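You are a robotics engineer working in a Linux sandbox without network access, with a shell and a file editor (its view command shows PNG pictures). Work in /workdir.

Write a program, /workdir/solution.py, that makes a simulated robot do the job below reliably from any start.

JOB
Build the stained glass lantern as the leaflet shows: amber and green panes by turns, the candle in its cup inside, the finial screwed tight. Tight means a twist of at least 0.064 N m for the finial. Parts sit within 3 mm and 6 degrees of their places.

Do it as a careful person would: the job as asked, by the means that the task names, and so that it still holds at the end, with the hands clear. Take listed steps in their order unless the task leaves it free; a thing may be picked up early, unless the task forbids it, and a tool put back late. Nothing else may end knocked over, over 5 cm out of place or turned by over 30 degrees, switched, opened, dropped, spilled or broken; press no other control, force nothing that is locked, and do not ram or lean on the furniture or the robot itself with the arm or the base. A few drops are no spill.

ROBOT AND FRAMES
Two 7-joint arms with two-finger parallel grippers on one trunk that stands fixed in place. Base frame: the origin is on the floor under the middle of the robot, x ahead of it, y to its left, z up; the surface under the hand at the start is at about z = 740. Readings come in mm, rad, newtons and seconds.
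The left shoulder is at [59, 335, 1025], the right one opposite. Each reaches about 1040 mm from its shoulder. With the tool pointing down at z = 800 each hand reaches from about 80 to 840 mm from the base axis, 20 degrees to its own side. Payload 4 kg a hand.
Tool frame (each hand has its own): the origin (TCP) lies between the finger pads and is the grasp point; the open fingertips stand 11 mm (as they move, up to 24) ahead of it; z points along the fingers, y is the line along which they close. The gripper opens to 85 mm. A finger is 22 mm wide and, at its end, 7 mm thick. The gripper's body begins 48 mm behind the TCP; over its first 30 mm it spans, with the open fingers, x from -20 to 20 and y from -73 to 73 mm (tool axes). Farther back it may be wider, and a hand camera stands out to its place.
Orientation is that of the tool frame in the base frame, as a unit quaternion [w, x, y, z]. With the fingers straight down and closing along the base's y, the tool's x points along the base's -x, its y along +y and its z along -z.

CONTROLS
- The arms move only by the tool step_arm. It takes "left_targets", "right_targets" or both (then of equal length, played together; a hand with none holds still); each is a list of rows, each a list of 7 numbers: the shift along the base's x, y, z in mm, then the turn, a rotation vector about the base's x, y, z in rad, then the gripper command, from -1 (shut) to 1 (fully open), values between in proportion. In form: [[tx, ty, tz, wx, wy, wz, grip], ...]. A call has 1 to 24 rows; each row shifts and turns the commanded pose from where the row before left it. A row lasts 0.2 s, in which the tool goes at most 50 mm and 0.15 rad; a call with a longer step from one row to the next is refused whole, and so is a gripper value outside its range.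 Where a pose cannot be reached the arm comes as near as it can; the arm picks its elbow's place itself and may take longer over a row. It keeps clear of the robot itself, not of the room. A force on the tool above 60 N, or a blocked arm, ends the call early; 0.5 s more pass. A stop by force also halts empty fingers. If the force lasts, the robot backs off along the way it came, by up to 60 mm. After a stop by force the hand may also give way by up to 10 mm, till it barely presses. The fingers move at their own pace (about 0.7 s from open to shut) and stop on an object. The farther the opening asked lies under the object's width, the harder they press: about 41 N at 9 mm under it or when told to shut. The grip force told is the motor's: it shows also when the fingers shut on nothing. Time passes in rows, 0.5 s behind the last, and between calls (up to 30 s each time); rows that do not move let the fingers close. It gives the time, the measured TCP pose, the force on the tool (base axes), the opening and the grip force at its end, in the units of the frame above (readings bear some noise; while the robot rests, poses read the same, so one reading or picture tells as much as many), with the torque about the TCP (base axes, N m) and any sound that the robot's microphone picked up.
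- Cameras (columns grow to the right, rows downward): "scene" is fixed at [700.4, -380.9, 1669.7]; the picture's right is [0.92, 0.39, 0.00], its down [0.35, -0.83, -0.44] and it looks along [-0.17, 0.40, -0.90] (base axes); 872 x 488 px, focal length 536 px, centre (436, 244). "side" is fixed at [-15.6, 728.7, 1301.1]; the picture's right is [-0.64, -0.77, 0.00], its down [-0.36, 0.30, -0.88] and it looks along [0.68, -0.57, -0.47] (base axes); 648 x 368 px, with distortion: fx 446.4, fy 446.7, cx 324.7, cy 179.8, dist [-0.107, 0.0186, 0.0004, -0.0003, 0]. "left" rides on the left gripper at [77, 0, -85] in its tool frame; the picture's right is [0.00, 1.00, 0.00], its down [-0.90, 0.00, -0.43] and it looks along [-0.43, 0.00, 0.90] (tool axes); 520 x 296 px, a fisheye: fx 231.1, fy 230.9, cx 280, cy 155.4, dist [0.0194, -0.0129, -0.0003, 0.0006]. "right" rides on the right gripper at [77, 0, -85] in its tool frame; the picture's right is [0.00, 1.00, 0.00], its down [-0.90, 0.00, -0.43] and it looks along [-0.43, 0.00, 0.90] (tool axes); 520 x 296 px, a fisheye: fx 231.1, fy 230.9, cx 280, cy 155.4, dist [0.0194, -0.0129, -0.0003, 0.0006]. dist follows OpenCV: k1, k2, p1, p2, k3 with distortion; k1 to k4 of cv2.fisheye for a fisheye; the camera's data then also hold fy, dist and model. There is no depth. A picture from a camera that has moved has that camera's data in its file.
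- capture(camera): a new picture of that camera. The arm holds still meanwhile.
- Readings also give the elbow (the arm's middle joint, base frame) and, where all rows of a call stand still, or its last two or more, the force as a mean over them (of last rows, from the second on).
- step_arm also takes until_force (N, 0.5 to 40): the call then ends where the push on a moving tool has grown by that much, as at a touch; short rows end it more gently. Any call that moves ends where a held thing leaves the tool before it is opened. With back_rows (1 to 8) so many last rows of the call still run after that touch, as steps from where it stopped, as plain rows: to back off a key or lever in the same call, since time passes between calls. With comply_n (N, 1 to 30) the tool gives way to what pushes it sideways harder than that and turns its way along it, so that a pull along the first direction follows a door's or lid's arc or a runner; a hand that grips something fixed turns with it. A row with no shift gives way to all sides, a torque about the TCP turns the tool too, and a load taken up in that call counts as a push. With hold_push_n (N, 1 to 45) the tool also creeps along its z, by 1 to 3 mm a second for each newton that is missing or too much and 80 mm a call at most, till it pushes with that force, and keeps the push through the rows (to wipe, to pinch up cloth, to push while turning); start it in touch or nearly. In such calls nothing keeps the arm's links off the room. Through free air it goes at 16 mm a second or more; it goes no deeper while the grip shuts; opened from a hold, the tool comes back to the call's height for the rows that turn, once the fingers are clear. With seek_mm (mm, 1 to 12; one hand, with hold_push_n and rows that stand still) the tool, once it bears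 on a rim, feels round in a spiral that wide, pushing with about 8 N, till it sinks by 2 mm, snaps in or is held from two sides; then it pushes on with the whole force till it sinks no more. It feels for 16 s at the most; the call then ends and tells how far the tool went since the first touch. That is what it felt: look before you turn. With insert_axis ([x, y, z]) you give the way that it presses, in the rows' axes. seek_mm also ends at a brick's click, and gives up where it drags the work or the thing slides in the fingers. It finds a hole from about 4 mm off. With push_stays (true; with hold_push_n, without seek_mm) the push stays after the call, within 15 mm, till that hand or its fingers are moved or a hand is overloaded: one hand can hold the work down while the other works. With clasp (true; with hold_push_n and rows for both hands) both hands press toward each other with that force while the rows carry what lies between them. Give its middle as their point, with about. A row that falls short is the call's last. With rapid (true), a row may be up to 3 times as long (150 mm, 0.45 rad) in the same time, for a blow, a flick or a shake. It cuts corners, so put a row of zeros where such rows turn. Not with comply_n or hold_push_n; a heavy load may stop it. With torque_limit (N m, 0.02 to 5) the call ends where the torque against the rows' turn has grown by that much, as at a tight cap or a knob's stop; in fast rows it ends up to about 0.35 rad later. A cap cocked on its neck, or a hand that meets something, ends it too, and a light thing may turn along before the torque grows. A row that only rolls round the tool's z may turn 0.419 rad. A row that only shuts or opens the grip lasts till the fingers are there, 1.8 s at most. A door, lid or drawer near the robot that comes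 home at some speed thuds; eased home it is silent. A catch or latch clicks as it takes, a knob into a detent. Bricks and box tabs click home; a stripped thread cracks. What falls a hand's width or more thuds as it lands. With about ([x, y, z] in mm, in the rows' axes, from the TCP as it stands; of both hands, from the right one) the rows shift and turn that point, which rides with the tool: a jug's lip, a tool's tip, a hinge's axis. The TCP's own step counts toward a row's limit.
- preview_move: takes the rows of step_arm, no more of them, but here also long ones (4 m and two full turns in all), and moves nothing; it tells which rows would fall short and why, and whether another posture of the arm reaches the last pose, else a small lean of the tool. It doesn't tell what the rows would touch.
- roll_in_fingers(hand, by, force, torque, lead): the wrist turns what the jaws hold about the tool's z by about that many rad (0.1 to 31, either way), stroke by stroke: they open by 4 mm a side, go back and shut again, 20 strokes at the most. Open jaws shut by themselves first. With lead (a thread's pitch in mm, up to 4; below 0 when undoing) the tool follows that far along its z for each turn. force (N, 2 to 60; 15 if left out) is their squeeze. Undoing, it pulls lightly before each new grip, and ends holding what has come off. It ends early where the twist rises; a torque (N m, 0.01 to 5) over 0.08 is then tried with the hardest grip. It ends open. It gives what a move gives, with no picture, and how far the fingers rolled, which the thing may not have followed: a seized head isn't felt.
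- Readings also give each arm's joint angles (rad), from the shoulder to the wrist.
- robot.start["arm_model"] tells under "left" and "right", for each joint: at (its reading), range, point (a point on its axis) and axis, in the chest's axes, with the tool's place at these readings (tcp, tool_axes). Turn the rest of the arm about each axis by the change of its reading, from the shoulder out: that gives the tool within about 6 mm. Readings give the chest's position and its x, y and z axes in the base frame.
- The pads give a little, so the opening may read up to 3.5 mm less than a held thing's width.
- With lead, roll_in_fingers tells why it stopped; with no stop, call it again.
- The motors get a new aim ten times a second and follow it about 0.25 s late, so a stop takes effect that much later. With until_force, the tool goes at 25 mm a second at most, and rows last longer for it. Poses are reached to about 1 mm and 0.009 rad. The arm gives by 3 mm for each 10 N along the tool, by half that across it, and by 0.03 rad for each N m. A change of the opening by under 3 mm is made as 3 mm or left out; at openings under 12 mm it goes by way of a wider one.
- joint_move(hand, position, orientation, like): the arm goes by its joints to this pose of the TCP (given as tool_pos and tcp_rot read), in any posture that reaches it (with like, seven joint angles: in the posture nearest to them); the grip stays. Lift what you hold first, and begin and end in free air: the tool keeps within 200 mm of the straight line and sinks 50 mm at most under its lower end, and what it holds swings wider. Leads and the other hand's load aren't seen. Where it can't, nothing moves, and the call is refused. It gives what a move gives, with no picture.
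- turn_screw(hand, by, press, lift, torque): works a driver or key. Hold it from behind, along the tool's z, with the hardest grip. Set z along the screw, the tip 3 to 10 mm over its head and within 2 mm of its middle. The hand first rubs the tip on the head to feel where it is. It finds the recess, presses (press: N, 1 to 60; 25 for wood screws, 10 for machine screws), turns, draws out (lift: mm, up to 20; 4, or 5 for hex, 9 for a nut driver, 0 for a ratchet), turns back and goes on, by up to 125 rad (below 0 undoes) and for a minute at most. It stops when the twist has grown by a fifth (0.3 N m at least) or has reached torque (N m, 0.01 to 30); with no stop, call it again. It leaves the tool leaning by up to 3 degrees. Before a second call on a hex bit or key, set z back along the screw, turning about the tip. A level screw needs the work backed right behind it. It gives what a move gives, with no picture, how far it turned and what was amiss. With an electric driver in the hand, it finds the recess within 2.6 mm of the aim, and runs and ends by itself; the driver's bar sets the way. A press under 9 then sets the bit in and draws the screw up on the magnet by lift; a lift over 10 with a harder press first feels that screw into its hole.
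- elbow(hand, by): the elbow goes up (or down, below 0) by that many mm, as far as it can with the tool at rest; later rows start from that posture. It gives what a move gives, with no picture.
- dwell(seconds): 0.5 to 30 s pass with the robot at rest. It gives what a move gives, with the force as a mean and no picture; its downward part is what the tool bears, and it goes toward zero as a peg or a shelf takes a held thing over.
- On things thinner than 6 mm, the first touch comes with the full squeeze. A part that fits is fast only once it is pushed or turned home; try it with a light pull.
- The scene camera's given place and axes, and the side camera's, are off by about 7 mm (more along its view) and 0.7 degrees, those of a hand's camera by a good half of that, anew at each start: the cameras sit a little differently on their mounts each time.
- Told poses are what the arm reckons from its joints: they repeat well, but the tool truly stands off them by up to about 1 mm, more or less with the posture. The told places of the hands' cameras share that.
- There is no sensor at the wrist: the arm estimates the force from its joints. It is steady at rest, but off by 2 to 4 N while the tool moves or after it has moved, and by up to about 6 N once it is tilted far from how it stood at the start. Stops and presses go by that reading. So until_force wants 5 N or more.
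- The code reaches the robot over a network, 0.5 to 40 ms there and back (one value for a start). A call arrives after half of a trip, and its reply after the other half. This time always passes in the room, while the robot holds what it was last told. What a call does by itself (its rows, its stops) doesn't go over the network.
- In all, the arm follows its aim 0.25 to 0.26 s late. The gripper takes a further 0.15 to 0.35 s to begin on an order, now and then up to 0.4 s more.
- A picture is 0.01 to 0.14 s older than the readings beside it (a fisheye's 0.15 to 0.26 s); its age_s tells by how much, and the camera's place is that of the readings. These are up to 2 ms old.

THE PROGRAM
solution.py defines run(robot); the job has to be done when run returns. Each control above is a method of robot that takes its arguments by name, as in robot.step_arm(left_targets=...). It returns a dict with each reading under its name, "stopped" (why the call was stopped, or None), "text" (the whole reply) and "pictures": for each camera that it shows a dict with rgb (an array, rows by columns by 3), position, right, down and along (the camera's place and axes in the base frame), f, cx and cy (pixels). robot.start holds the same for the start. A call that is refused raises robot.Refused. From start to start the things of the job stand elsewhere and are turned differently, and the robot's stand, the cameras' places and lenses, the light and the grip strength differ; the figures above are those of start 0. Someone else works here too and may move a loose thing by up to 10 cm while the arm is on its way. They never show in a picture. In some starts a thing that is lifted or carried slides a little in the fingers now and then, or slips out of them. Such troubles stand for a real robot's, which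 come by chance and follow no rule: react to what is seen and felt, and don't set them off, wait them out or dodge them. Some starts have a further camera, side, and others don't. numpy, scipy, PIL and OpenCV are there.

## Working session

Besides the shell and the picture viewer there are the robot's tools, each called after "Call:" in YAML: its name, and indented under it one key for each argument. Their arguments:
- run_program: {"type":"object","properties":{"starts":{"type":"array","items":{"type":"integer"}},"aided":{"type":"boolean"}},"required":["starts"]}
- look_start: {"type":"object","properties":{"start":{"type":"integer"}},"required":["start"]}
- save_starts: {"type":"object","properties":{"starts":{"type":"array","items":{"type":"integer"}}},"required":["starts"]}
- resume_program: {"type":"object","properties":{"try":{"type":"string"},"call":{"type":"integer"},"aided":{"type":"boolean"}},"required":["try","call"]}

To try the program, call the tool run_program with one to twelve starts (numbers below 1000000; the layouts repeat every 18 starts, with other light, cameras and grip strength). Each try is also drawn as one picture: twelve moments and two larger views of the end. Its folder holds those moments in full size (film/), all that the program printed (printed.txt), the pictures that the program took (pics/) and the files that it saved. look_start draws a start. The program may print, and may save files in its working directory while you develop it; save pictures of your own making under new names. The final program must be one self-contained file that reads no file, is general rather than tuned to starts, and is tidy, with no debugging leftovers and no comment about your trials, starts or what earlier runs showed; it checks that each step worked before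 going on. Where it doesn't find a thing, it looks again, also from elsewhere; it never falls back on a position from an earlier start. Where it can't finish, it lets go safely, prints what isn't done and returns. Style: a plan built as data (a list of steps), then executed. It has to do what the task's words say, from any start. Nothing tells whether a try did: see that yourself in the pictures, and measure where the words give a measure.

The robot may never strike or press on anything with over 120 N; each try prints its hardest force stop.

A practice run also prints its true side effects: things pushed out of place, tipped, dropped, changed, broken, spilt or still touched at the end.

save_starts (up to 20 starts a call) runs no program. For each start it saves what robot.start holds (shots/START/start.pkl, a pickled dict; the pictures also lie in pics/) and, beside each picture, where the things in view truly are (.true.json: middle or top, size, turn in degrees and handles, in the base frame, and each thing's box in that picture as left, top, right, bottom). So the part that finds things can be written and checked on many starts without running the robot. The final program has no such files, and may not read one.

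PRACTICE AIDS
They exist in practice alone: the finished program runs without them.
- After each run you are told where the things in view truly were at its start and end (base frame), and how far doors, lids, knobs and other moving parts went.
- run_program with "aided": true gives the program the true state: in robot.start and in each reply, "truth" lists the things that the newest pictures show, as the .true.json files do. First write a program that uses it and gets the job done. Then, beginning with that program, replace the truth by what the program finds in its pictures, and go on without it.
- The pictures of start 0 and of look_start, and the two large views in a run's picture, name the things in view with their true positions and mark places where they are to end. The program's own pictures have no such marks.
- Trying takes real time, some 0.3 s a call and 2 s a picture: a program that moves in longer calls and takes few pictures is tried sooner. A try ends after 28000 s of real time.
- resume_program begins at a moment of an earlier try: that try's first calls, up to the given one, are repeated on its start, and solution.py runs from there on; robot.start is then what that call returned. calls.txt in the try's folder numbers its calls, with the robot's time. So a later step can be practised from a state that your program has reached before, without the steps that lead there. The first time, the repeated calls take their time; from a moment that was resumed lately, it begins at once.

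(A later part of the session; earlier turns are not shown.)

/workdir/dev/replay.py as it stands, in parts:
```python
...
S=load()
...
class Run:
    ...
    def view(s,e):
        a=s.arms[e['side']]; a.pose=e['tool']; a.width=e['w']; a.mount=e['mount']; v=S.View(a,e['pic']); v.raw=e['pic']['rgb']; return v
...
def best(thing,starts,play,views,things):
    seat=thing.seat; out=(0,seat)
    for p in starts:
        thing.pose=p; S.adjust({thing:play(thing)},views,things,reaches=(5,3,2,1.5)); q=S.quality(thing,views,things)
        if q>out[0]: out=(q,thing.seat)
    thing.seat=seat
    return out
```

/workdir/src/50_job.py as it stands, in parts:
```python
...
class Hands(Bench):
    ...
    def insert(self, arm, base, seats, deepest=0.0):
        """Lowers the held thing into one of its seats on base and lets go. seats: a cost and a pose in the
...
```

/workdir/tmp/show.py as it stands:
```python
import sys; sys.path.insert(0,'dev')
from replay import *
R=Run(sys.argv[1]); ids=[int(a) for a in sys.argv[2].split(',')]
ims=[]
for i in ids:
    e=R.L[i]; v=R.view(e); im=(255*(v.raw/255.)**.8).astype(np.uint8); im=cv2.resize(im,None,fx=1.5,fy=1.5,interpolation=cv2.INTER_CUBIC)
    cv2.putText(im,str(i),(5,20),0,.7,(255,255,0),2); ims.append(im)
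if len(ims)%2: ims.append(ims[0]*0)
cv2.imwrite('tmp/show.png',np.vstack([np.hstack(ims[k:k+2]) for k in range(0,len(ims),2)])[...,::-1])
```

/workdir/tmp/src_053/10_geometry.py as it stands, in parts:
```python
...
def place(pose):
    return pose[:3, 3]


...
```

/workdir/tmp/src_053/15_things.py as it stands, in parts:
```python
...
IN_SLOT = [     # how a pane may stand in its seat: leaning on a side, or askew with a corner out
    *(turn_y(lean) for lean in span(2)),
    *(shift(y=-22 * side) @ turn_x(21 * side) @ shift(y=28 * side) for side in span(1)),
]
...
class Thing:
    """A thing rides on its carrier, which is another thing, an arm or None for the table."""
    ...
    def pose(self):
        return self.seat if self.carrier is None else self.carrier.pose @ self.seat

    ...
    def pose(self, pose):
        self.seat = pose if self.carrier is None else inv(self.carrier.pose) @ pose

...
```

View /workdir/runs/054_start3058/film.png

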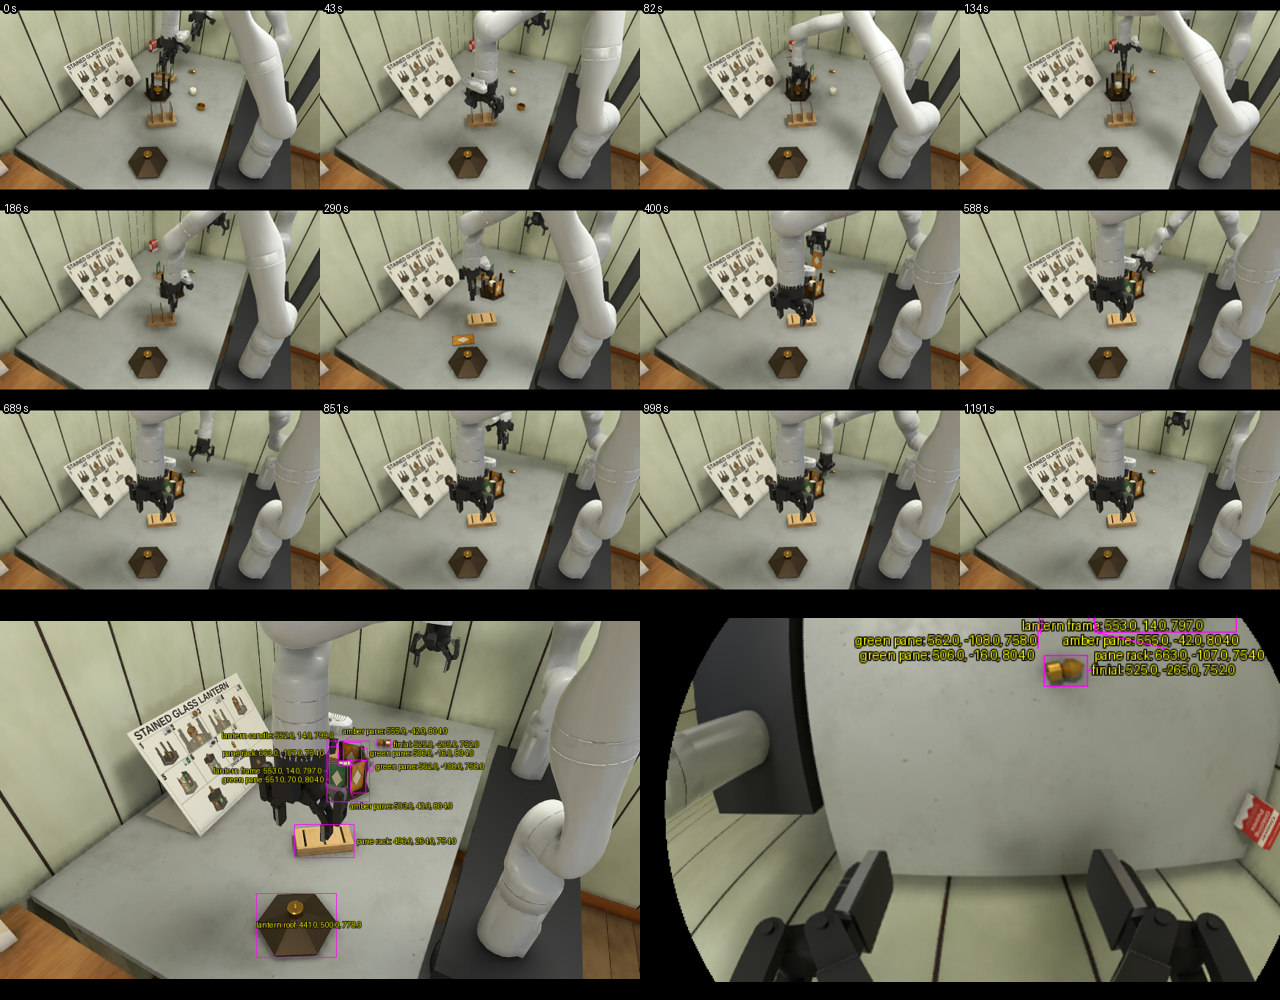

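```bash
cd /workdir && python tmp/show.py runs/054_start3058 72,77,80,83 && sed -n 196,250p runs/054_start3058/notes.txt | cut -c1-190
```

```text
   fit frame on_table OK [0.71] moved [-0.7, 0.8, 0.0] err [0.1, -1.1, 0.5] tilt 0/0.0
   fit green in_seat OK [0.86, 0.88, 0.86] moved [0.7, -0.0, 0.3] err [-0.4, -1.3, 0.3] tilt 0/0.2
== fit_pane green 3 t 485.1
[68] t=490 call=400 right grasp<take<take<pick w=72.0 [706.7, -108.4, 903.7]
   fit rack on_table OK [0.59] moved [-0.4, -0.5, 0.0] err [0.8, -1.0, 0.0] tilt 0/0.0
   fit green in_slot OK [0.92, 0.92, 0.91, 0.37, 0.37] moved [-0.1, -0.0, -0.0] err [1.2, -1.0, -0.0] tilt 2/1.9
[69] t=496 call=406 right grasp<take<take<pick w=56.0 [709.5, -109.3, 849.8]
   fit green in_slot OK [0.95, 0.95, 0.94, 0.42, 0.45] moved [0.1, -0.9, -0.0] err [0.0, -1.3, -0.0] tilt 2/1.6
SETBACK something slipped out of the right hand
== recover t 497.9
[70] t=502 call=413 right views_of<find<track_down<recover w=68.0 [709.4, -109.5, 904.7]
   fit green in_slot OK [0.93, 0.92, 0.38, 0.36, 0.33] moved [-0.8, 0.8, 0.0] err [0.6, -0.3, -0.1] tilt 4/4.4
== fit_pane green 3 t 502.2
[71] t=505 call=418 right grasp<take<take<pick w=72.0 [712.0, -109.9, 905.9]
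   fit rack on_table OK [0.94] moved [0.2, 0.1, -0.0] err [1.0, -0.9, 0.0] tilt 0/0.0
   fit green in_slot OK [0.9, 0.9, 0.35, 0.33, 0.37] moved [-0.3, -0.4, 0.0] err [0.5, -0.6, -0.1] tilt 4/4.4
[72] t=512 call=425 right grasp<take<take<pick w=56.0 [711.6, -109.0, 849.5]
   fit green in_slot OK [0.97, 0.96, 0.67, 0.49, 0.55] moved [-0.3, -1.3, 0.0] err [0.2, -1.1, -0.1] tilt 4/4.5
[73] t=518 call=431 right look_at_load<insert<insert<fit_pane w=56.0 [504.5, -17.1, 980.4]
   fit green in_hand OK [0.97, 0.98, 0.53, 0.5] moved [-0.2, -0.5, -1.3] err [0.8, -1.4, -0.5] tilt 1/0.1
   fit frame on_table OK [0.82] moved [1.0, 0.3, 0.0] err [1.1, -0.8, 0.5] tilt 0/0.0
[74] t=529 call=440 right views_of<confirm<fit_pane w=64.8 [500.1, -20.7, 908.8]
   fit frame on_table OK [0.8] moved [-0.1, -0.3, 0.0] err [1.0, -1.1, 0.5] tilt 0/0.0
   fit green in_seat OK [0.89, 0.91, 0.88] moved [-0.4, 0.3, -2.1] err [0.8, -1.5, -2.1] tilt 0/0.1
== fit_pane green 5 t 529.3
SETBACK no hand can get at the green pane
== recover t 529.3
== fit_pane green 5 t 531.3
   lower short -5.9
[75] t=562 call=456 right views_of<find<draw_out<bring_out w=84.7 [427.3, -163.6, 904.4]
[76] t=564 call=459 right look_from<look_at<views_of<find w=84.7 [477.5, -231.2, 1000.2]
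[77] t=568 call=462 right look_from<look_at<views_of<find w=84.7 [540.4, -109.7, 999.4]
[78] t=572 call=465 right look_from<look_at<views_of<find w=84.7 [407.8, -80.1, 1000.4]
   fit green on_table FAIL [0.36, 0.43, 0.58, 0.38, 0.38, 0.42, 0.67, 0.39, 0.29, 0.33, 0.34, 0.31, 0.3, 0.34, 0.36] moved [0.0, 0.0, 0.0] err [-106.4, -34.5, -20.0] tilt 66/90.0
   fit green anyhow OK [0.0, 0.88, 0.87, 0.89] moved [11.2, 27.1, -3.0] err [-0.1, -0.3, -1.9] tilt 66/65.1
[79] t=582 call=470 right grasp<pass_on<pick<fit_pane w=72.0 [578.5, -112.1, 907.5]
   fit green on_table OK [0.85] moved [0.2, -0.8, 0.0] err [0.2, -1.6, -1.9] tilt 66/65.1
[80] t=584 call=473 right grasp<pass_on<pick<fit_pane w=72.0 [579.1, -114.8, 831.5]
   fit green on_table OK [0.87] moved [-0.3, -0.5, -0.0] err [-0.2, -1.9, -1.9] tilt 66/65.1
SETBACK the fingers missed the green pane
== recover t 590.8
== fit_pane green 5 t 593.4
   lower short 7.9
[81] t=618 call=493 right views_of<find<draw_out<bring_out w=85.1 [458.5, -175.4, 904.0]
[82] t=622 call=497 right look_from<look_at<views_of<find w=85.1 [523.2, -239.4, 1000.5]
[83] t=626 call=500 right look_from<look_at<views_of<find w=85.1 [560.5, -106.2, 1000.4]
[84] t=630 call=503 right look_from<look_at<views_of<find w=85.1 [421.4, -106.2, 1000.6]
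   fit green on_table FAIL [0.67, 0.64, 0.42, 0.65, 0.44, 0.36, 0.24, 0.29, 0.33, 0.3, 0.28, 0.32, 0.42, 0.31, 0.25] moved [0.0, 0.0, 0.0] err [-74.1, -50.9, -17.0] tilt 69/90.0
   fit green anyhow FAIL [0.02, 0.35, 0.35, 0.31] moved [0.0, 0.0, 0.0] err [-74.1, -50.9, -17.0] tilt 69/90.0
[85] t=641 call=510 right look_from<look_at<find<draw_out w=85.1 [428.8, -253.5, 910.3]
   fit green on_table FAIL [0.63, 0.39, 0.52, 0.65, 0.35, 0.26, 0.27, 0.25, 0.34, 0.32, 0.28, 0.28, 0.4, 0.29, 0.24] moved [0.0, 0.0, 0.0] err [-74.1, -50.9, -17.0] tilt 69/90.0
   fit green anyhow OK [0.02, 0.89, 0.35, 0.89] moved [171.8, 58.8, 33.8] err [1.4, 0.5, -1.6] tilt 69/111.6
SETBACK no hand can get at the green pane
== recover t 641.3
== put_down t 646.6
```

View /workdir/tmp/show.png

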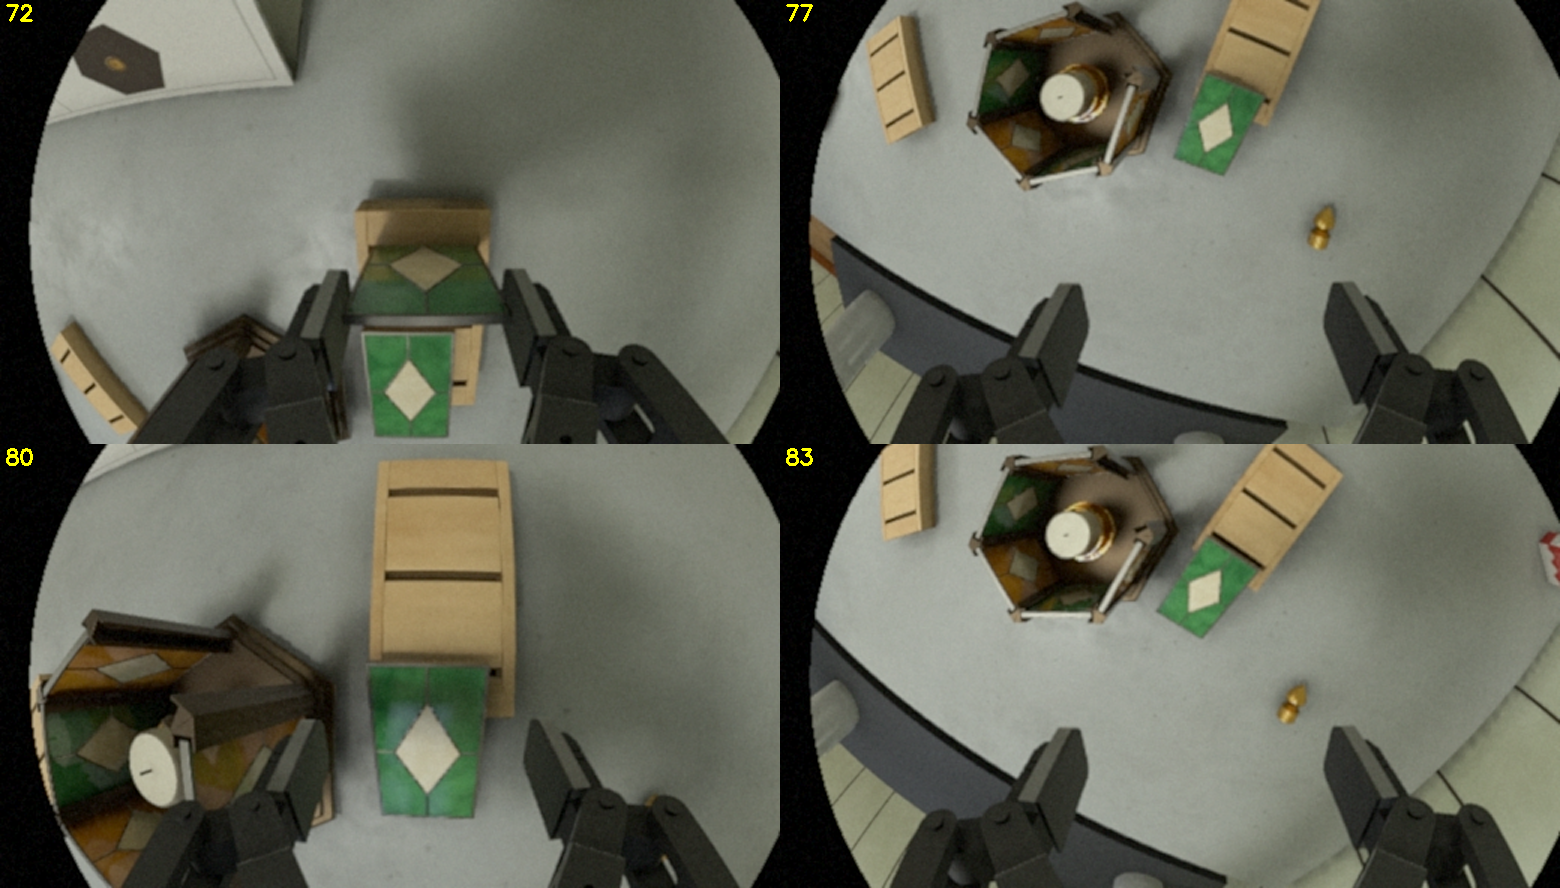

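```bash
cd /workdir && python tmp/show.py runs/054_start3059 37,39,45,70,83,87 && sed -n '/DROP near/,$p' runs/054_start3059/notes.txt | grep -v "look_from<look_at\|look_from<find" | cut -c1-60,61-175 | sed 's/\[0\.[0-9]*, 0\.[0-9, .]*\]/[..]/' | head -120
```

```text
SETBACK DROP near
== recover t 251.4
[35] t=254 call=217 left views_of<find<track_down<recover w=68.0 [567.5, 129.5, 990.7]
   fit frame on_table OK [0.94] moved [-0.3, 0.0, -0.0] err [-0.4, 0.0, 0.5] tilt 0/0.0
   fit amber in_seat FAIL [..] moved [0.0, 0.0, 0.0] err [-96.6, -11.3, 0.0] tilt 0/0.0
   fit amber in_slot OK [..] moved [1.1, 1.7, 9.1] err [-56.0, 2.1, 5.4] tilt 2/22.2
== fit_pane amber 2 t 254.9
[36] t=258 call=223 left grasp<take<take<pick w=72.0 [565.0, 217.6, 913.4]
   fit rack on_table OK [0.97] moved [-0.2, 0.1, -0.0] err [0.3, -0.1, -0.0] tilt 0/0.0
   fit amber in_slot FAIL [..] moved [0.0, 0.0, 0.0] err [-56.1, 2.2, 5.4] tilt 2/22.2
[37] t=259 call=225 left views_of<find<track_down<locate w=72.0 [564.9, 217.6, 913.4]
   fit amber in_slot FAIL [..] moved [0.0, 0.0, 0.0] err [-56.1, 2.2, 5.4] tilt 2/22.2
   fit amber in_slot OK [..] moved [0.8, 0.7, 0.3] err [-55.4, 1.4, 5.1] tilt 2/23.9
SETBACK the amber pane was not seen where it was expected
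== recover t 262.8
== fit_pane amber 2 t 264.5
[39] t=269 call=235 left grasp<take<take<pick w=72.0 [565.0, 215.5, 912.9]
   fit rack on_table OK [0.96] moved [-0.3, 0.3, -0.0] err [0.1, 0.2, -0.0] tilt 0/0.0
   fit amber in_slot OK [..] moved [0.5, 0.2, 0.0] err [-55.6, 1.5, 4.9] tilt 2/24.6
SETBACK the fingers missed the amber pane
== recover t 275.4
== put_down t 277.7
== fit_pane amber 2 t 277.7
[40] t=284 call=247 left grasp<take<pick<fit_pane w=72.0 [629.2, 234.1, 908.5]
   fit rack on_table OK [0.99] moved [0.3, -0.4, 0.0] err [0.4, -0.2, -0.0] tilt 0/0.0
   fit amber in_slot OK [..] moved [0.4, -0.2, -0.0] err [0.1, -0.3, -0.0] tilt 2/1.5
[41] t=290 call=252 left grasp<take<pick<fit_pane w=56.1 [632.4, 232.0, 849.6]
   fit amber in_slot OK [..] moved [-0.3, -0.2, 0.0] err [0.7, -0.6, -0.0] tilt 2/1.5
SETBACK DROP edge
== recover t 294.8
[42] t=298 call=261 left views_of<find<track_down<recover w=68.0 [616.6, 188.0, 909.6]
   fit amber in_slot OK [..] moved [-1.0, -1.8, 0.0] err [8.7, 121.3, 55.8] tilt 90/4.6
== fit_pane amber 2 t 299.1
[43] t=302 call=267 left grasp<take<take<pick w=72.0 [620.6, 233.6, 909.4]
   fit rack on_table OK [0.99] moved [-0.1, -0.0, -0.0] err [0.3, -0.2, -0.0] tilt 0/0.0
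   fit amber in_slot FAIL [..] moved [0.0, 0.0, 0.0] err [8.6, 121.2, 55.8] tilt 90/4.6
[44] t=303 call=269 left views_of<find<track_down<locate w=72.0 [620.6, 233.6, 909.4]
   fit amber in_slot FAIL [..] moved [0.0, 0.0, 0.0] err [8.6, 121.2, 55.8] tilt 90/4.6
   fit amber in_slot FAIL [..] moved [0.0, 0.0, 0.0] err [8.6, 121.2, 55.8] tilt 90/4.6
   fit amber in_slot FAIL [..] moved [0.0, 0.0, 0.0] err [8.6, 121.2, 55.8] tilt 90/4.6
   fit amber in_slot FAIL [..] moved [0.0, 0.0, 0.0] err [8.6, 121.2, 55.8] tilt 90/4.6
   fit amber on_table FAIL [..] moved [0.0, 0.0, 0.0] err [8.6, 121.2, 48.0] tilt 90/0.0
   fit amber anyhow FAIL [..] moved [0.0, 0.0, 0.0] err [8.6, 121.2, 48.0] tilt 90/0.0
   fit amber in_slot FAIL [..] moved [0.0, 0.0, 0.0] err [8.6, 121.2, 55.8] tilt 90/4.6
   fit amber on_table FAIL [..] moved [0.0, 0.0, 0.0] err [8.6, 121.2, 48.0] tilt 90/0.0
   fit amber anyhow FAIL [..] moved [0.0, 0.0, 0.0] err [8.6, 121.2, 48.0] tilt 90/0.0
   fit amber in_slot FAIL [..] moved [0.0, 0.0, 0.0] err [8.6, 121.2, 55.8] tilt 90/4.6
   fit amber on_table FAIL [..] moved [0.0, 0.0, 0.0] err [8.6, 121.2, 48.0] tilt 90/0.0
   fit amber anyhow FAIL [..] moved [0.0, 0.0, 0.0] err [8.6, 121.2, 48.0] tilt 90/0.0
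   fit amber in_slot FAIL [..] moved [0.0, 0.0, 0.0] err [8.6, 121.2, 55.8] tilt 90/4.6
   fit amber on_table FAIL [..] moved [0.0, 0.0, 0.0] err [8.6, 121.2, 48.0] tilt 90/0.0
   fit amber anyhow FAIL [..] moved [0.0, 0.0, 0.0] err [8.6, 121.2, 48.0] tilt 90/0.0
   fit amber in_slot FAIL [..] moved [0.0, 0.0, 0.0] err [8.6, 121.2, 55.8] tilt 90/4.6
   fit amber on_table FAIL [..] moved [0.0, 0.0, 0.0] err [8.6, 121.2, 48.0] tilt 90/0.0
   fit amber anyhow FAIL [..] moved [0.0, 0.0, 0.0] err [8.6, 121.2, 48.0] tilt 90/0.0
   fit amber in_slot FAIL [..] moved [0.0, 0.0, 0.0] err [8.6, 121.2, 55.8] tilt 90/4.6
   fit amber on_table FAIL [..] moved [0.0, 0.0, 0.0] err [8.6, 121.2, 48.0] tilt 90/0.0
   fit amber anyhow FAIL [..] moved [0.0, 0.0, 0.0] err [8.6, 121.2, 48.0] tilt 90/0.0
   fit amber in_slot FAIL [..] moved [0.0, 0.0, 0.0] err [8.6, 121.2, 55.8] tilt 90/4.6
   fit amber on_table FAIL [..] moved [0.0, 0.0, 0.0] err [8.6, 121.2, 48.0] tilt 90/0.0
   fit amber anyhow FAIL [..] moved [0.0, 0.0, 0.0] err [8.6, 121.2, 48.0] tilt 90/0.0
   fit amber in_slot FAIL [..] moved [0.0, 0.0, 0.0] err [8.6, 121.2, 55.8] tilt 90/4.6
   fit amber on_table FAIL [..] moved [0.0, 0.0, 0.0] err [8.6, 121.2, 48.0] tilt 90/0.0
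   fit amber anyhow FAIL [..] moved [0.0, 0.0, 0.0] err [8.6, 121.2, 48.0] tilt 90/0.0
   fit amber in_slot FAIL [..] moved [0.0, 0.0, 0.0] err [8.6, 121.2, 55.8] tilt 90/4.6
   fit amber on_table FAIL [..] moved [0.0, 0.0, 0.0] err [8.6, 121.2, 48.0] tilt 90/0.0
   fit amber anyhow FAIL [..] moved [0.0, 0.0, 0.0] err [8.6, 121.2, 48.0] tilt 90/0.0
   fit amber in_slot FAIL [..] moved [0.0, 0.0, 0.0] err [8.6, 121.2, 55.8] tilt 90/4.6
   fit amber on_table FAIL [..] moved [0.0, 0.0, 0.0] err [8.6, 121.2, 48.0] tilt 90/0.0
   fit amber anyhow FAIL [..] moved [0.0, 0.0, 0.0] err [8.6, 121.2, 48.0] tilt 90/0.0
   fit amber in_slot FAIL [..] moved [0.0, 0.0, 0.0] err [8.6, 121.2, 55.8] tilt 90/4.6
   fit amber on_table FAIL [..] moved [0.0, 0.0, 0.0] err [8.6, 121.2, 48.0] tilt 90/0.0
   fit amber anyhow FAIL [..] moved [0.0, 0.0, 0.0] err [8.6, 121.2, 48.0] tilt 90/0.0
   fit amber in_slot FAIL [..] moved [0.0, 0.0, 0.0] err [8.6, 121.2, 55.8] tilt 90/4.6
   fit amber on_table FAIL [..] moved [0.0, 0.0, 0.0] err [8.6, 121.2, 48.0] tilt 90/0.0
   fit amber anyhow FAIL [..] moved [0.0, 0.0, 0.0] err [8.6, 121.2, 48.0] tilt 90/0.0
   fit amber in_slot FAIL [..] moved [0.0, 0.0, 0.0] err [8.6, 121.2, 55.8] tilt 90/4.6
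   fit amber on_table FAIL [..] moved [0.0, 0.0, 0.0] err [8.6, 121.2, 48.0] tilt 90/0.0
   fit amber anyhow FAIL [..] moved [0.0, 0.0, 0.0] err [8.6, 121.2, 48.0] tilt 90/0.0
   fit amber in_slot FAIL [..] moved [0.0, 0.0, 0.0] err [8.6, 121.2, 55.8] tilt 90/4.6
   fit amber on_table FAIL [..] moved [0.0, 0.0, 0.0] err [8.6, 121.2, 48.0] tilt 90/0.0
   fit amber anyhow FAIL [..] moved [0.0, 0.0, 0.0] err [8.6, 121.2, 48.0] tilt 90/0.0
SETBACK the amber pane is not found
== recover t 505.0
== fit_pane amber 2 t 518.8
[61] t=528 call=336 left grasp<take<take<pick w=72.0 [620.2, 234.4, 911.1]
   fit rack on_table OK [0.98] moved [0.0, -0.1, -0.0] err [0.3, -0.2, -0.0] tilt 0/0.0
   fit amber in_slot FAIL [..] moved [0.0, 0.0, 0.0] err [8.6, 121.2, 55.8] tilt 90/4.6
[62] t=528 call=338 left views_of<find<track_down<locate w=72.0 [620.2, 234.4, 911.0]
   fit amber in_slot FAIL [..] moved [0.0, 0.0, 0.0] err [8.6, 121.2, 55.8] tilt 90/4.6
   fit amber in_slot FAIL [..] moved [0.0, 0.0, 0.0] err [8.6, 121.2, 55.8] tilt 90/4.6
   fit amber in_slot FAIL [..] moved [0.0, 0.0, 0.0] err [8.6, 121.2, 55.8] tilt 90/4.6
   fit amber in_slot FAIL [..] moved [0.0, 0.0, 0.0] err [8.6, 121.2, 55.8] tilt 90/4.6
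   fit amber on_table FAIL [..] moved [0.0, 0.0, 0.0] err [8.6, 121.2, 48.0] tilt 90/0.0
   fit amber anyhow FAIL [..] moved [0.0, 0.0, 0.0] err [8.6, 121.2, 48.0] tilt 90/0.0
   fit amber in_slot FAIL [..] moved [0.0, 0.0, 0.0] err [8.6, 121.2, 55.8] tilt 90/4.6
   fit amber on_table FAIL [..] moved [0.0, 0.0, 0.0] err [8.6, 121.2, 48.0] tilt 90/0.0
   fit amber anyhow FAIL [..] moved [0.0, 0.0, 0.0] err [8.6, 121.2, 48.0] tilt 90/0.0
   fit amber in_slot FAIL [..] moved [0.0, 0.0, 0.0] err [8.6, 121.2, 55.8] tilt 90/4.6
   fit amber on_table FAIL [..] moved [0.0, 0.0, 0.0] err [8.6, 121.2, 48.0] tilt 90/0.0
   fit amber anyhow FAIL [..] moved [0.0, 0.0, 0.0] err [8.6, 121.2, 48.0] tilt 90/0.0
   fit amber in_slot FAIL [..] moved [0.0, 0.0, 0.0] err [8.6, 121.2, 55.8] tilt 90/4.6
   fit amber on_table FAIL [..] moved [0.0, 0.0, 0.0] err [8.6, 121.2, 48.0] tilt 90/0.0
   fit amber anyhow FAIL [..] moved [0.0, 0.0, 0.0] err [8.6, 121.2, 48.0] tilt 90/0.0
   fit amber in_slot FAIL [..] moved [0.0, 0.0, 0.0] err [8.6, 121.2, 55.8] tilt 90/4.6
   fit amber on_table FAIL [..] moved [0.0, 0.0, 0.0] err [8.6, 121.2, 48.0] tilt 90/0.0
   fit amber anyhow FAIL [..] moved [0.0, 0.0, 0.0] err [8.6, 121.2, 48.0] tilt 90/0.0
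   fit amber in_slot FAIL [..] moved [0.0, 0.0, 0.0] err [8.6, 121.2, 55.8] tilt 90/4.6
   fit amber on_table FAIL [..] moved [0.0, 0.0, 0.0] err [8.6, 121.2, 48.0] tilt 90/0.0
   fit amber anyhow FAIL [..] moved [0.0, 0.0, 0.0] err [8.6, 121.2, 48.0] tilt 90/0.0
   fit amber in_slot FAIL [..] moved [0.0, 0.0, 0.0] err [8.6, 121.2, 55.8] tilt 90/4.6
   fit amber on_table OK [..] moved [201.6, 421.3, 28.0] err [260.2, 541.8, 26.0] tilt 90/
   fit amber anyhow OK [..] moved [1.1, -2.3, 3.9] err [261.3, 539.3, 31.3] tilt 90/88.4
SETBACK the amber pane was not seen where it was expected
== recover t 604.6
== put_down t 613.4
== fit_pane amber 2 t 613.4
   lower short -6.2
[72] t=643 call=387 left views_of<find<draw_out<bring_out w=85.3 [707.9, 572.3, 911.2]
   fit amber on_table FAIL [0.14] moved [..] err [131.4, 464.3, 26.0] tilt 90/90.0
```

View /workdir/tmp/show.png

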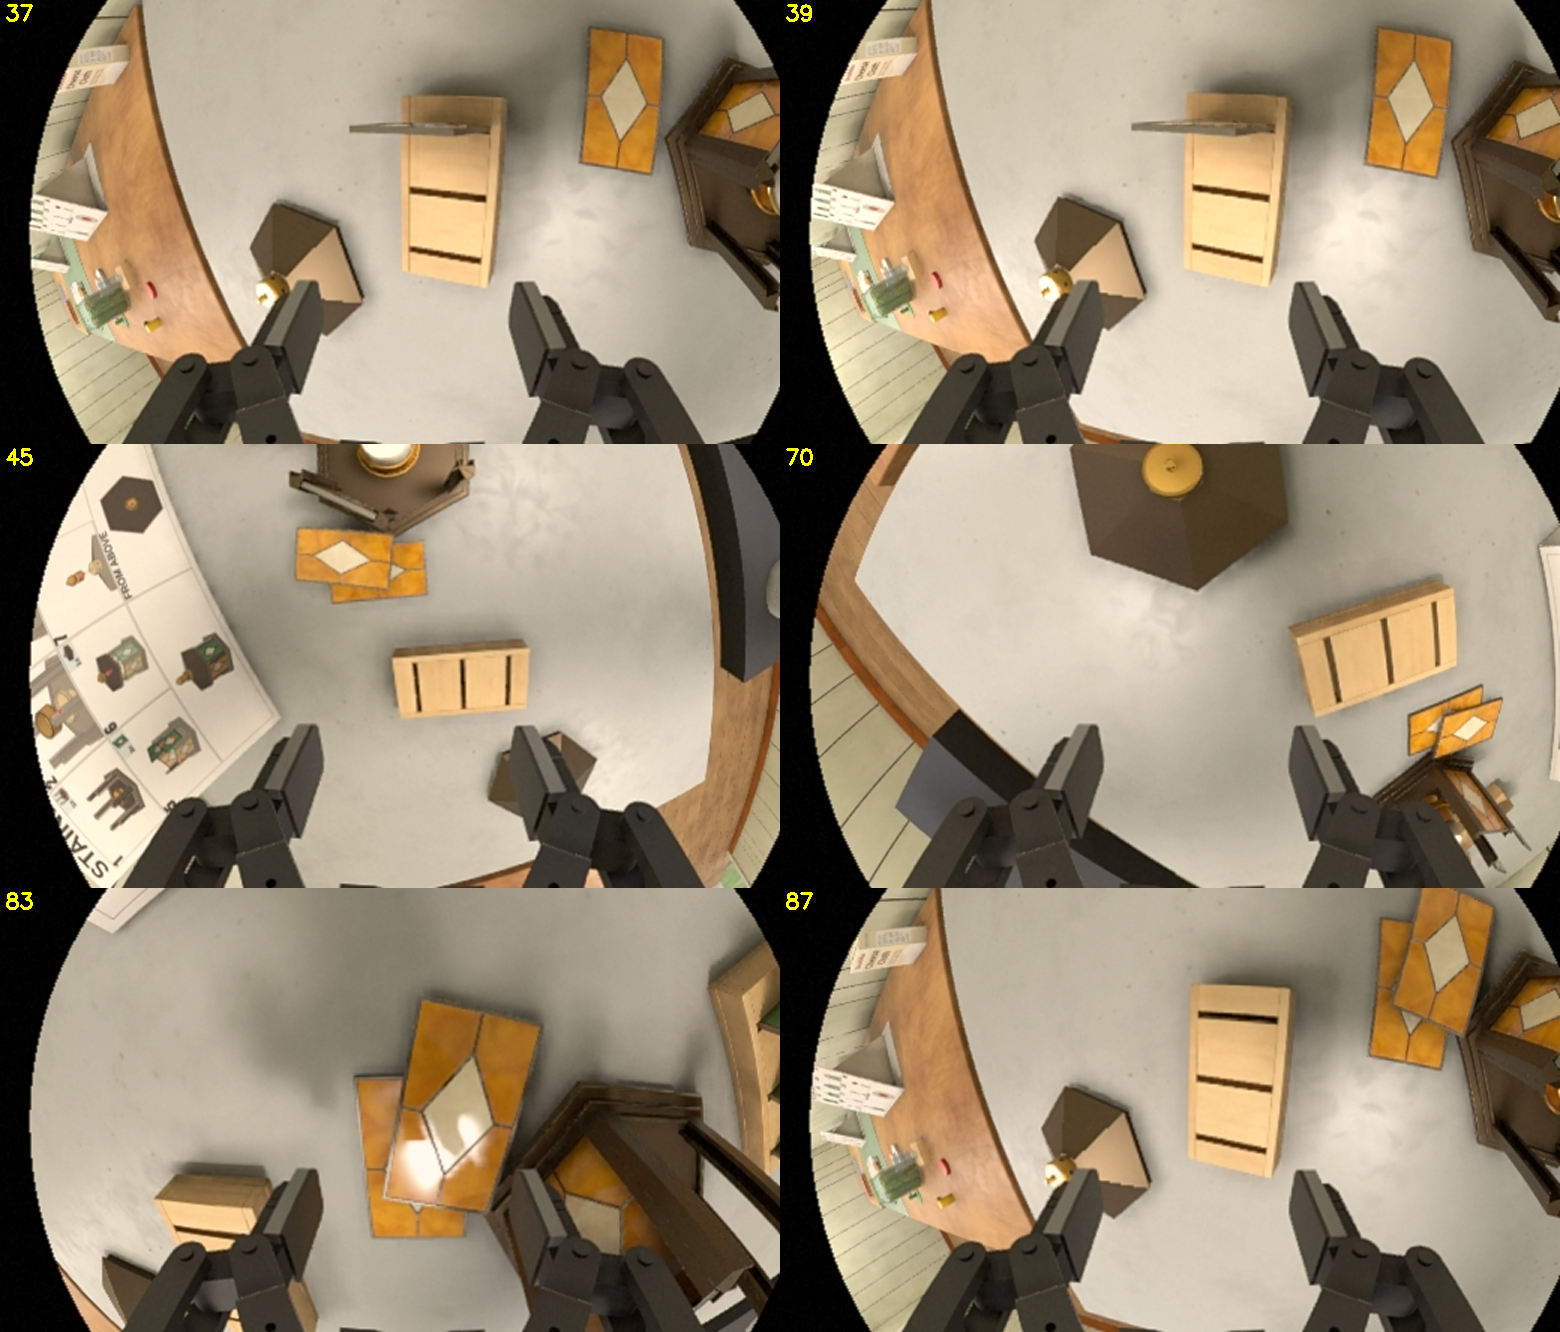

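```bash
cd /workdir && grep -A3 "^\[35\]\|^\[36\]\|^\[37\]\|^\[38\]\|^\[39\]\|^\[42\]" runs/054_start3059/notes.txt | grep "^\[\|in_slot" | cut -c1-150; cat dev/replay.py; python tmp/show.py runs/054_start3059 35,42
```

```text
[35] t=254 call=217 left views_of<find<track_down<recover w=68.0 [567.5, 129.5, 990.7]
   fit amber in_slot OK [0.3, 0.34, 0.27, 0.53, 0.29] moved [1.1, 1.7, 9.1] err [-56.0, 2.1, 5.4] tilt 2/22.2
[36] t=258 call=223 left grasp<take<take<pick w=72.0 [565.0, 217.6, 913.4]
   fit amber in_slot FAIL [0.41, 0.34, 0.29, 0.38, 0.28] moved [0.0, 0.0, 0.0] err [-56.1, 2.2, 5.4] tilt 2/22.2
[37] t=259 call=225 left views_of<find<track_down<locate w=72.0 [564.9, 217.6, 913.4]
   fit amber in_slot FAIL [0.39, 0.34, 0.32, 0.34, 0.3] moved [0.0, 0.0, 0.0] err [-56.1, 2.2, 5.4] tilt 2/22.2
[38] t=263 call=228 left look_from<look_at<views_of<find w=72.0 [536.3, 158.4, 999.6]
   fit amber in_slot OK [0.45, 0.27, 0.32, 0.41, 0.3] moved [0.8, 0.7, 0.3] err [-55.4, 1.4, 5.1] tilt 2/23.9
[39] t=269 call=235 left grasp<take<take<pick w=72.0 [565.0, 215.5, 912.9]
   fit amber in_slot OK [0.45, 0.27, 0.3, 0.43, 0.28] moved [0.5, 0.2, 0.0] err [-55.6, 1.5, 4.9] tilt 2/24.6
[42] t=298 call=261 left views_of<find<track_down<recover w=68.0 [616.6, 188.0, 909.6]
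   fit amber in_slot OK [0.25, 0.24, 0.51, 0.28, 0.22] moved [-1.0, -1.8, 0.0] err [8.7, 121.3, 55.8] tilt 90/4.6
[43] t=302 call=267 left grasp<take<take<pick w=72.0 [620.6, 233.6, 909.4]
import os; os.environ['OMP_NUM_THREADS']='1'
import sys,types,pickle,glob,numpy as np,cv2
sys.path.insert(0,'dev')
np.set_printoptions(precision=2,suppress=True,linewidth=220)
def load(edit=None):
    m=types.ModuleType('sol'); sys.modules['sol']=m
    s=''.join(open(f).read() for f in sorted(glob.glob('src/[0-9]*.py')))
    if edit: s=edit(s)
    exec(compile(s,'sol','exec'),m.__dict__); return m
S=load()
class FakeArm:
    def __init__(s,side): s.side=side; s.mount=np.eye(4); s.whites=[]
class Run:
        s.L=pickle.load(open(path+'/log.pkl','rb')); s.arms={k:FakeArm(k) for k in('left','right')}
        for e in s.L[:8]: s.view(e)
    def view(s,e):
        a=s.arms[e['side']]; a.pose=e['tool']; a.width=e['w']; a.mount=e['mount']; v=S.View(a,e['pic']); v.raw=e['pic']['rgb']; return v
    def things(s,e):
        T=[S.Thing(k,p) for k,p in e['belief']]
        if e['held'] is not None and e['held'] is not False: a=s.arms[e['side']]; a.pose=e['tool']; T[e['held']].hand_over(a)
        return T
def draw(view,things,which=None,scale=3,crop=None,gamma=0.75):
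    im=(255*(view.raw/255.)**gamma).astype(np.uint8)
    im=cv2.resize(im,None,fx=scale,fy=scale,interpolation=cv2.INTER_CUBIC)
    for t in (things if which is None else which):
        o=S.Outline(t,view,things)
        if len(o.points)<1: continue
        px,n=o.pixels(); off,cl,ok,_=o.measure(1.5)
        for p,c in zip(px,ok):
            cv2.circle(im,tuple(np.round(((p+.5)*scale-.5)*16).astype(int).tolist()),14,(0,255,0) if c>.5 else (255,0,0),-1,cv2.LINE_AA,4)
    if crop is not None:
        x0,y0,x1,y1=[int(c*scale) for c in crop]; im=im[y0:y1,x0:x1]
    return im
def best(thing,starts,play,views,things):
    seat=thing.seat; out=(0,seat)
    for p in starts:
        thing.pose=p; S.adjust({thing:play(thing)},views,things,reaches=(5,3,2,1.5)); q=S.quality(thing,views,things)
        if q>out[0]: out=(q,thing.seat)
    thing.seat=seat
    return out
```

View /workdir/tmp/show.png

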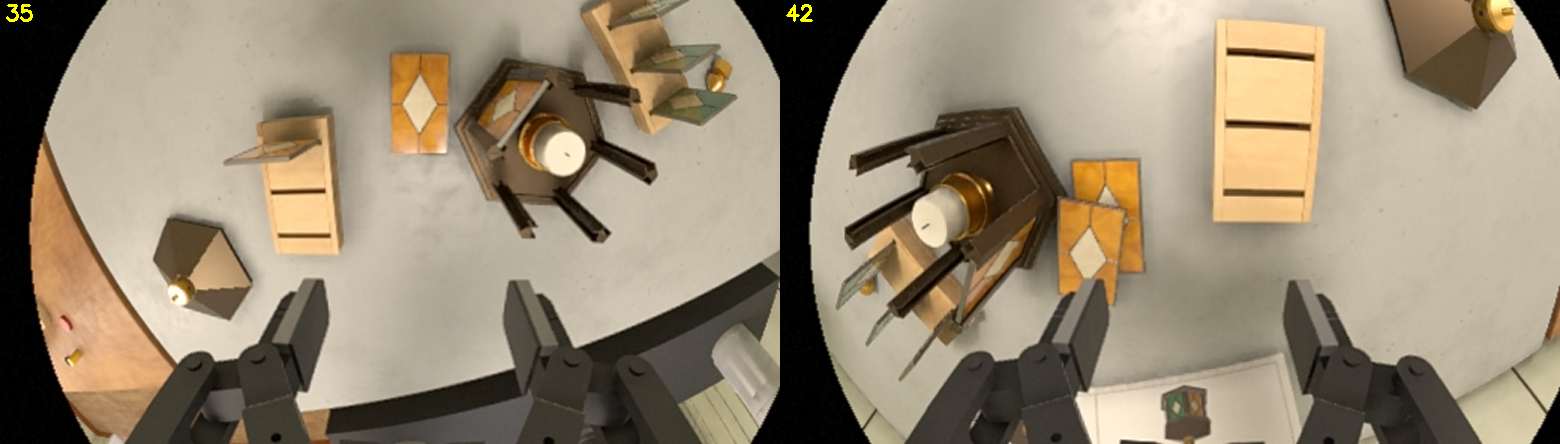

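```bash
cd /workdir && python - <<'E'
import glob,re,numpy as np,collections
rows=[]
for f in sorted(glob.glob('runs/0[3-5]*/notes.txt')):
    if int(f[5:8])<36: continue
    tag=''
    for l in open(f):
        if l.startswith('['): tag=l.split()[4].split('<')[0]+('/track' if 'track_down' in l else ''); idx=l.split()[0]
        m=re.match(r'\s+fit (amber|green) in_slot (OK|FAIL) \[(.*?)\] moved.*err \[(.*?)\] tilt',l)
        if m and m[3]:
            e=np.array(eval('['+m[4]+']')); s=max(eval('['+m[3]+']'))
            rows.append((m[1],tag,m[2],s,np.linalg.norm(e),f[5:-10],idx))
print(len(rows))
for c in('amber','green'):
  for tag in sorted({r[1] for r in rows}):
    t=np.array([r[3] for r in rows if r[0]==c and r[1]==tag and r[4]<6]); fa=np.array([r[3] for r in rows if r[0]==c and r[1]==tag and r[4]>=12])
    print(c,tag,'true',len(t),np.percentile(t,[0,1,5,25,50]).round(2) if len(t) else '','false',len(fa),np.sort(fa)[-8:] if len(fa) else '')
print([r[1:] for r in rows if r[4]<6 and r[3]<0.62 and r[0]=='amber'][:30])
print([(r[0],r[3],r[5],r[6]) for r in rows if r[4]>=12 and r[2]=='OK'])
E
```

```text
1194
amber grasp true 332 [0.45 0.51 0.59 0.76 0.83] false 35 [0.42 0.42 0.43 0.43 0.43 0.45 0.45 0.47]
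amber look_from true 0  false 144 [0.38 0.39 0.39 0.39 0.45 0.46 0.48 0.51]
amber look_from/track true 0  false 270 [0.34 0.34 0.34 0.34 0.34 0.34 0.34 0.34]
amber views_of/track true 10 [0.5  0.51 0.57 0.74 0.89] false 60 [0.51 0.53 0.59 0.62 0.65 0.67 0.69 0.69]
green grasp true 264 [0.73 0.75 0.79 0.86 0.9 ] false 2 [0.35 0.88]
green look_from true 0  false 51 [0.22 0.22 0.4  0.41 0.41 0.43 0.46 0.46]
green look_from/track true 0  false 3 [0.13 0.14 0.14]
green views_of/track true 5 [0.85 0.85 0.87 0.93 0.93] false 18 [0.22 0.23 0.23 0.35 0.37 0.39 0.39 0.66]
[('grasp', 'OK', 0.51, np.float64(0.31622776601683794), '038_start1003', '[21]'), ('grasp', 'OK', 0.59, np.float64(0.9219544457292888), '038_start1005', '[31]'), ('views_of/track', 'OK', 0.5, np.float64(0.8246211251235323), '038_start1005', '[33]'), ('grasp', 'OK', 0.52, np.float64(1.140175425099138), '038_start1005', '[34]'), ('grasp', 'OK', 0.57, np.float64(0.223606797749979), '041_start1003', '[21]'), ('grasp', 'OK', 0.58, np.float64(0.7071067811865476), '041_start1005', '[23]'), ('grasp', 'OK', 0.51, np.float64(0.8544003745317532), '041_start1009', '[21]'), ('grasp', 'OK', 0.56, np.float64(0.7071067811865475), '042_start3000', '[21]'), ('grasp', 'OK', 0.6, np.float64(1.140175425099138), '042_start3001', '[23]'), ('grasp', 'OK', 0.54, np.float64(0.447213595499958), '042_start3003', '[24]'), ('grasp', 'OK', 0.57, np.float64(0.58309518948453), '042_start3006', '[32]'), ('grasp', 'OK', 0.54, np.float64(0.6), '042_start3007', '[22]'), ('grasp', 'OK', 0.57, np.float64(0.9219544457292888), '043_start3007', '[22]'), ('grasp', 'OK', 0.56, np.float64(0.4242640687119285), '050_start3042', '[38]'), ('grasp', 'OK', 0.6, np.float64(1.140175425099138), '050_start3043', '[23]'), ('grasp', 'OK', 0.61, np.float64(1.1704699910719625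), '050_start3043', '[27]'), ('grasp', 'OK', 0.55, np.float64(1.4317821063276353), '051_start3050', '[29]'), ('grasp', 'OK', 0.55, np.float64(1.5132745950421556), '051_start3050', '[37]'), ('grasp', 'OK', 0.49, np.float64(0.7280109889280517), '051_start3051', '[29]'), ('grasp', 'OK', 0.58, np.float64(0.4123105625617661), '053_start3053', '[14]'), ('grasp', 'OK', 0.61, np.float64(1.8814887722226779), '053_start3053', '[15]'), ('grasp', 'OK', 0.45, np.float64(0.8602325267042626), '053_start3056', '[16]'), ('grasp', 'OK', 0.57, np.float64(0.9486832980505138), '054_start3060', '[45]')]
[('amber', 0.65, '038_start1001', '[159]'), ('amber', 0.67, '038_start1003', '[36]'), ('amber', 0.69, '038_start1005', '[42]'), ('amber', 0.62, '038_start1005', '[50]'), ('green', 0.66, '038_start1005', '[113]'), ('green', 0.88, '038_start1005', '[114]'), ('amber', 0.5, '041_start1001', '[32]'), ('amber', 0.69, '052_start3049', '[19]'), ('amber', 0.59, '052_start3053', '[13]'), ('amber', 0.48, '052_start3053', '[16]'), ('amber', 0.46, '052_start3053', '[38]'), ('amber', 0.47, '052_start3053', '[39]'), ('amber', 0.53, '054_start3059', '[35]'), ('amber', 0.45, '054_start3059', '[38]'), ('amber', 0.45, '054_start3059', '[39]'), ('amber', 0.51, '054_start3059', '[42]'), ('amber', 0.46, '054_start3059', '[86]'), ('amber', 0.42, '054_start3059', '[87]'), ('amber', 0.45, '054_start3059', '[88]')]
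```

```bash
cd /workdir && cat > tmp/slotq.py <<'E'
import sys; sys.path.insert(0,'dev')
from replay import *
res={k:[] for k in('t1','t2','t3','f1','f2','f3')}
for path in sorted(glob.glob('runs/05[0134]_*'))[:22]+sorted(glob.glob('runs/041_*'))[:6]:
    try: R=Run(path)
    except Exception: continue
    e=next((e for e in R.L[8:] if len(e['belief'])==13),None)
    if e is None: continue
    T=[S.Thing(k,p) for k,p in e['belief']]
    V=[]
    for s in R.L[:8]:
        s=dict(s,mount=[x for x in R.L[8:] if x['side']==s['side']][0]['mount'] if any(x['side']==s['side'] for x in R.L[8:]) else s['mount']); V.append(R.view(s))
    for t in T:
        if t.kind!='amber': continue
        vs=sorted(V,key=lambda v:np.linalg.norm(S.place(v.pose)-t.middle))
        for n in(1,2,3):
            res['t%d'%n].append(best(t,[t.pose@p for p in [np.eye(4)]+S.IN_SLOT[:2]],S.in_slot,vs[:n],T)[0])
for k,v in res.items():
    if v: print(k,len(v),np.percentile(v,[0,2,5,10,25,50]).round(2))
E
time python tmp/slotq.py
```

```text
t1 72 [0.1  0.29 0.37 0.48 0.65 0.81]
t2 72 [0.   0.   0.   0.   0.   0.65]
t3 72 [0.53 0.53 0.57 0.62 0.68 0.77]
real	0m35.789s
user	0m33.793s
sys	0m0.996s
```

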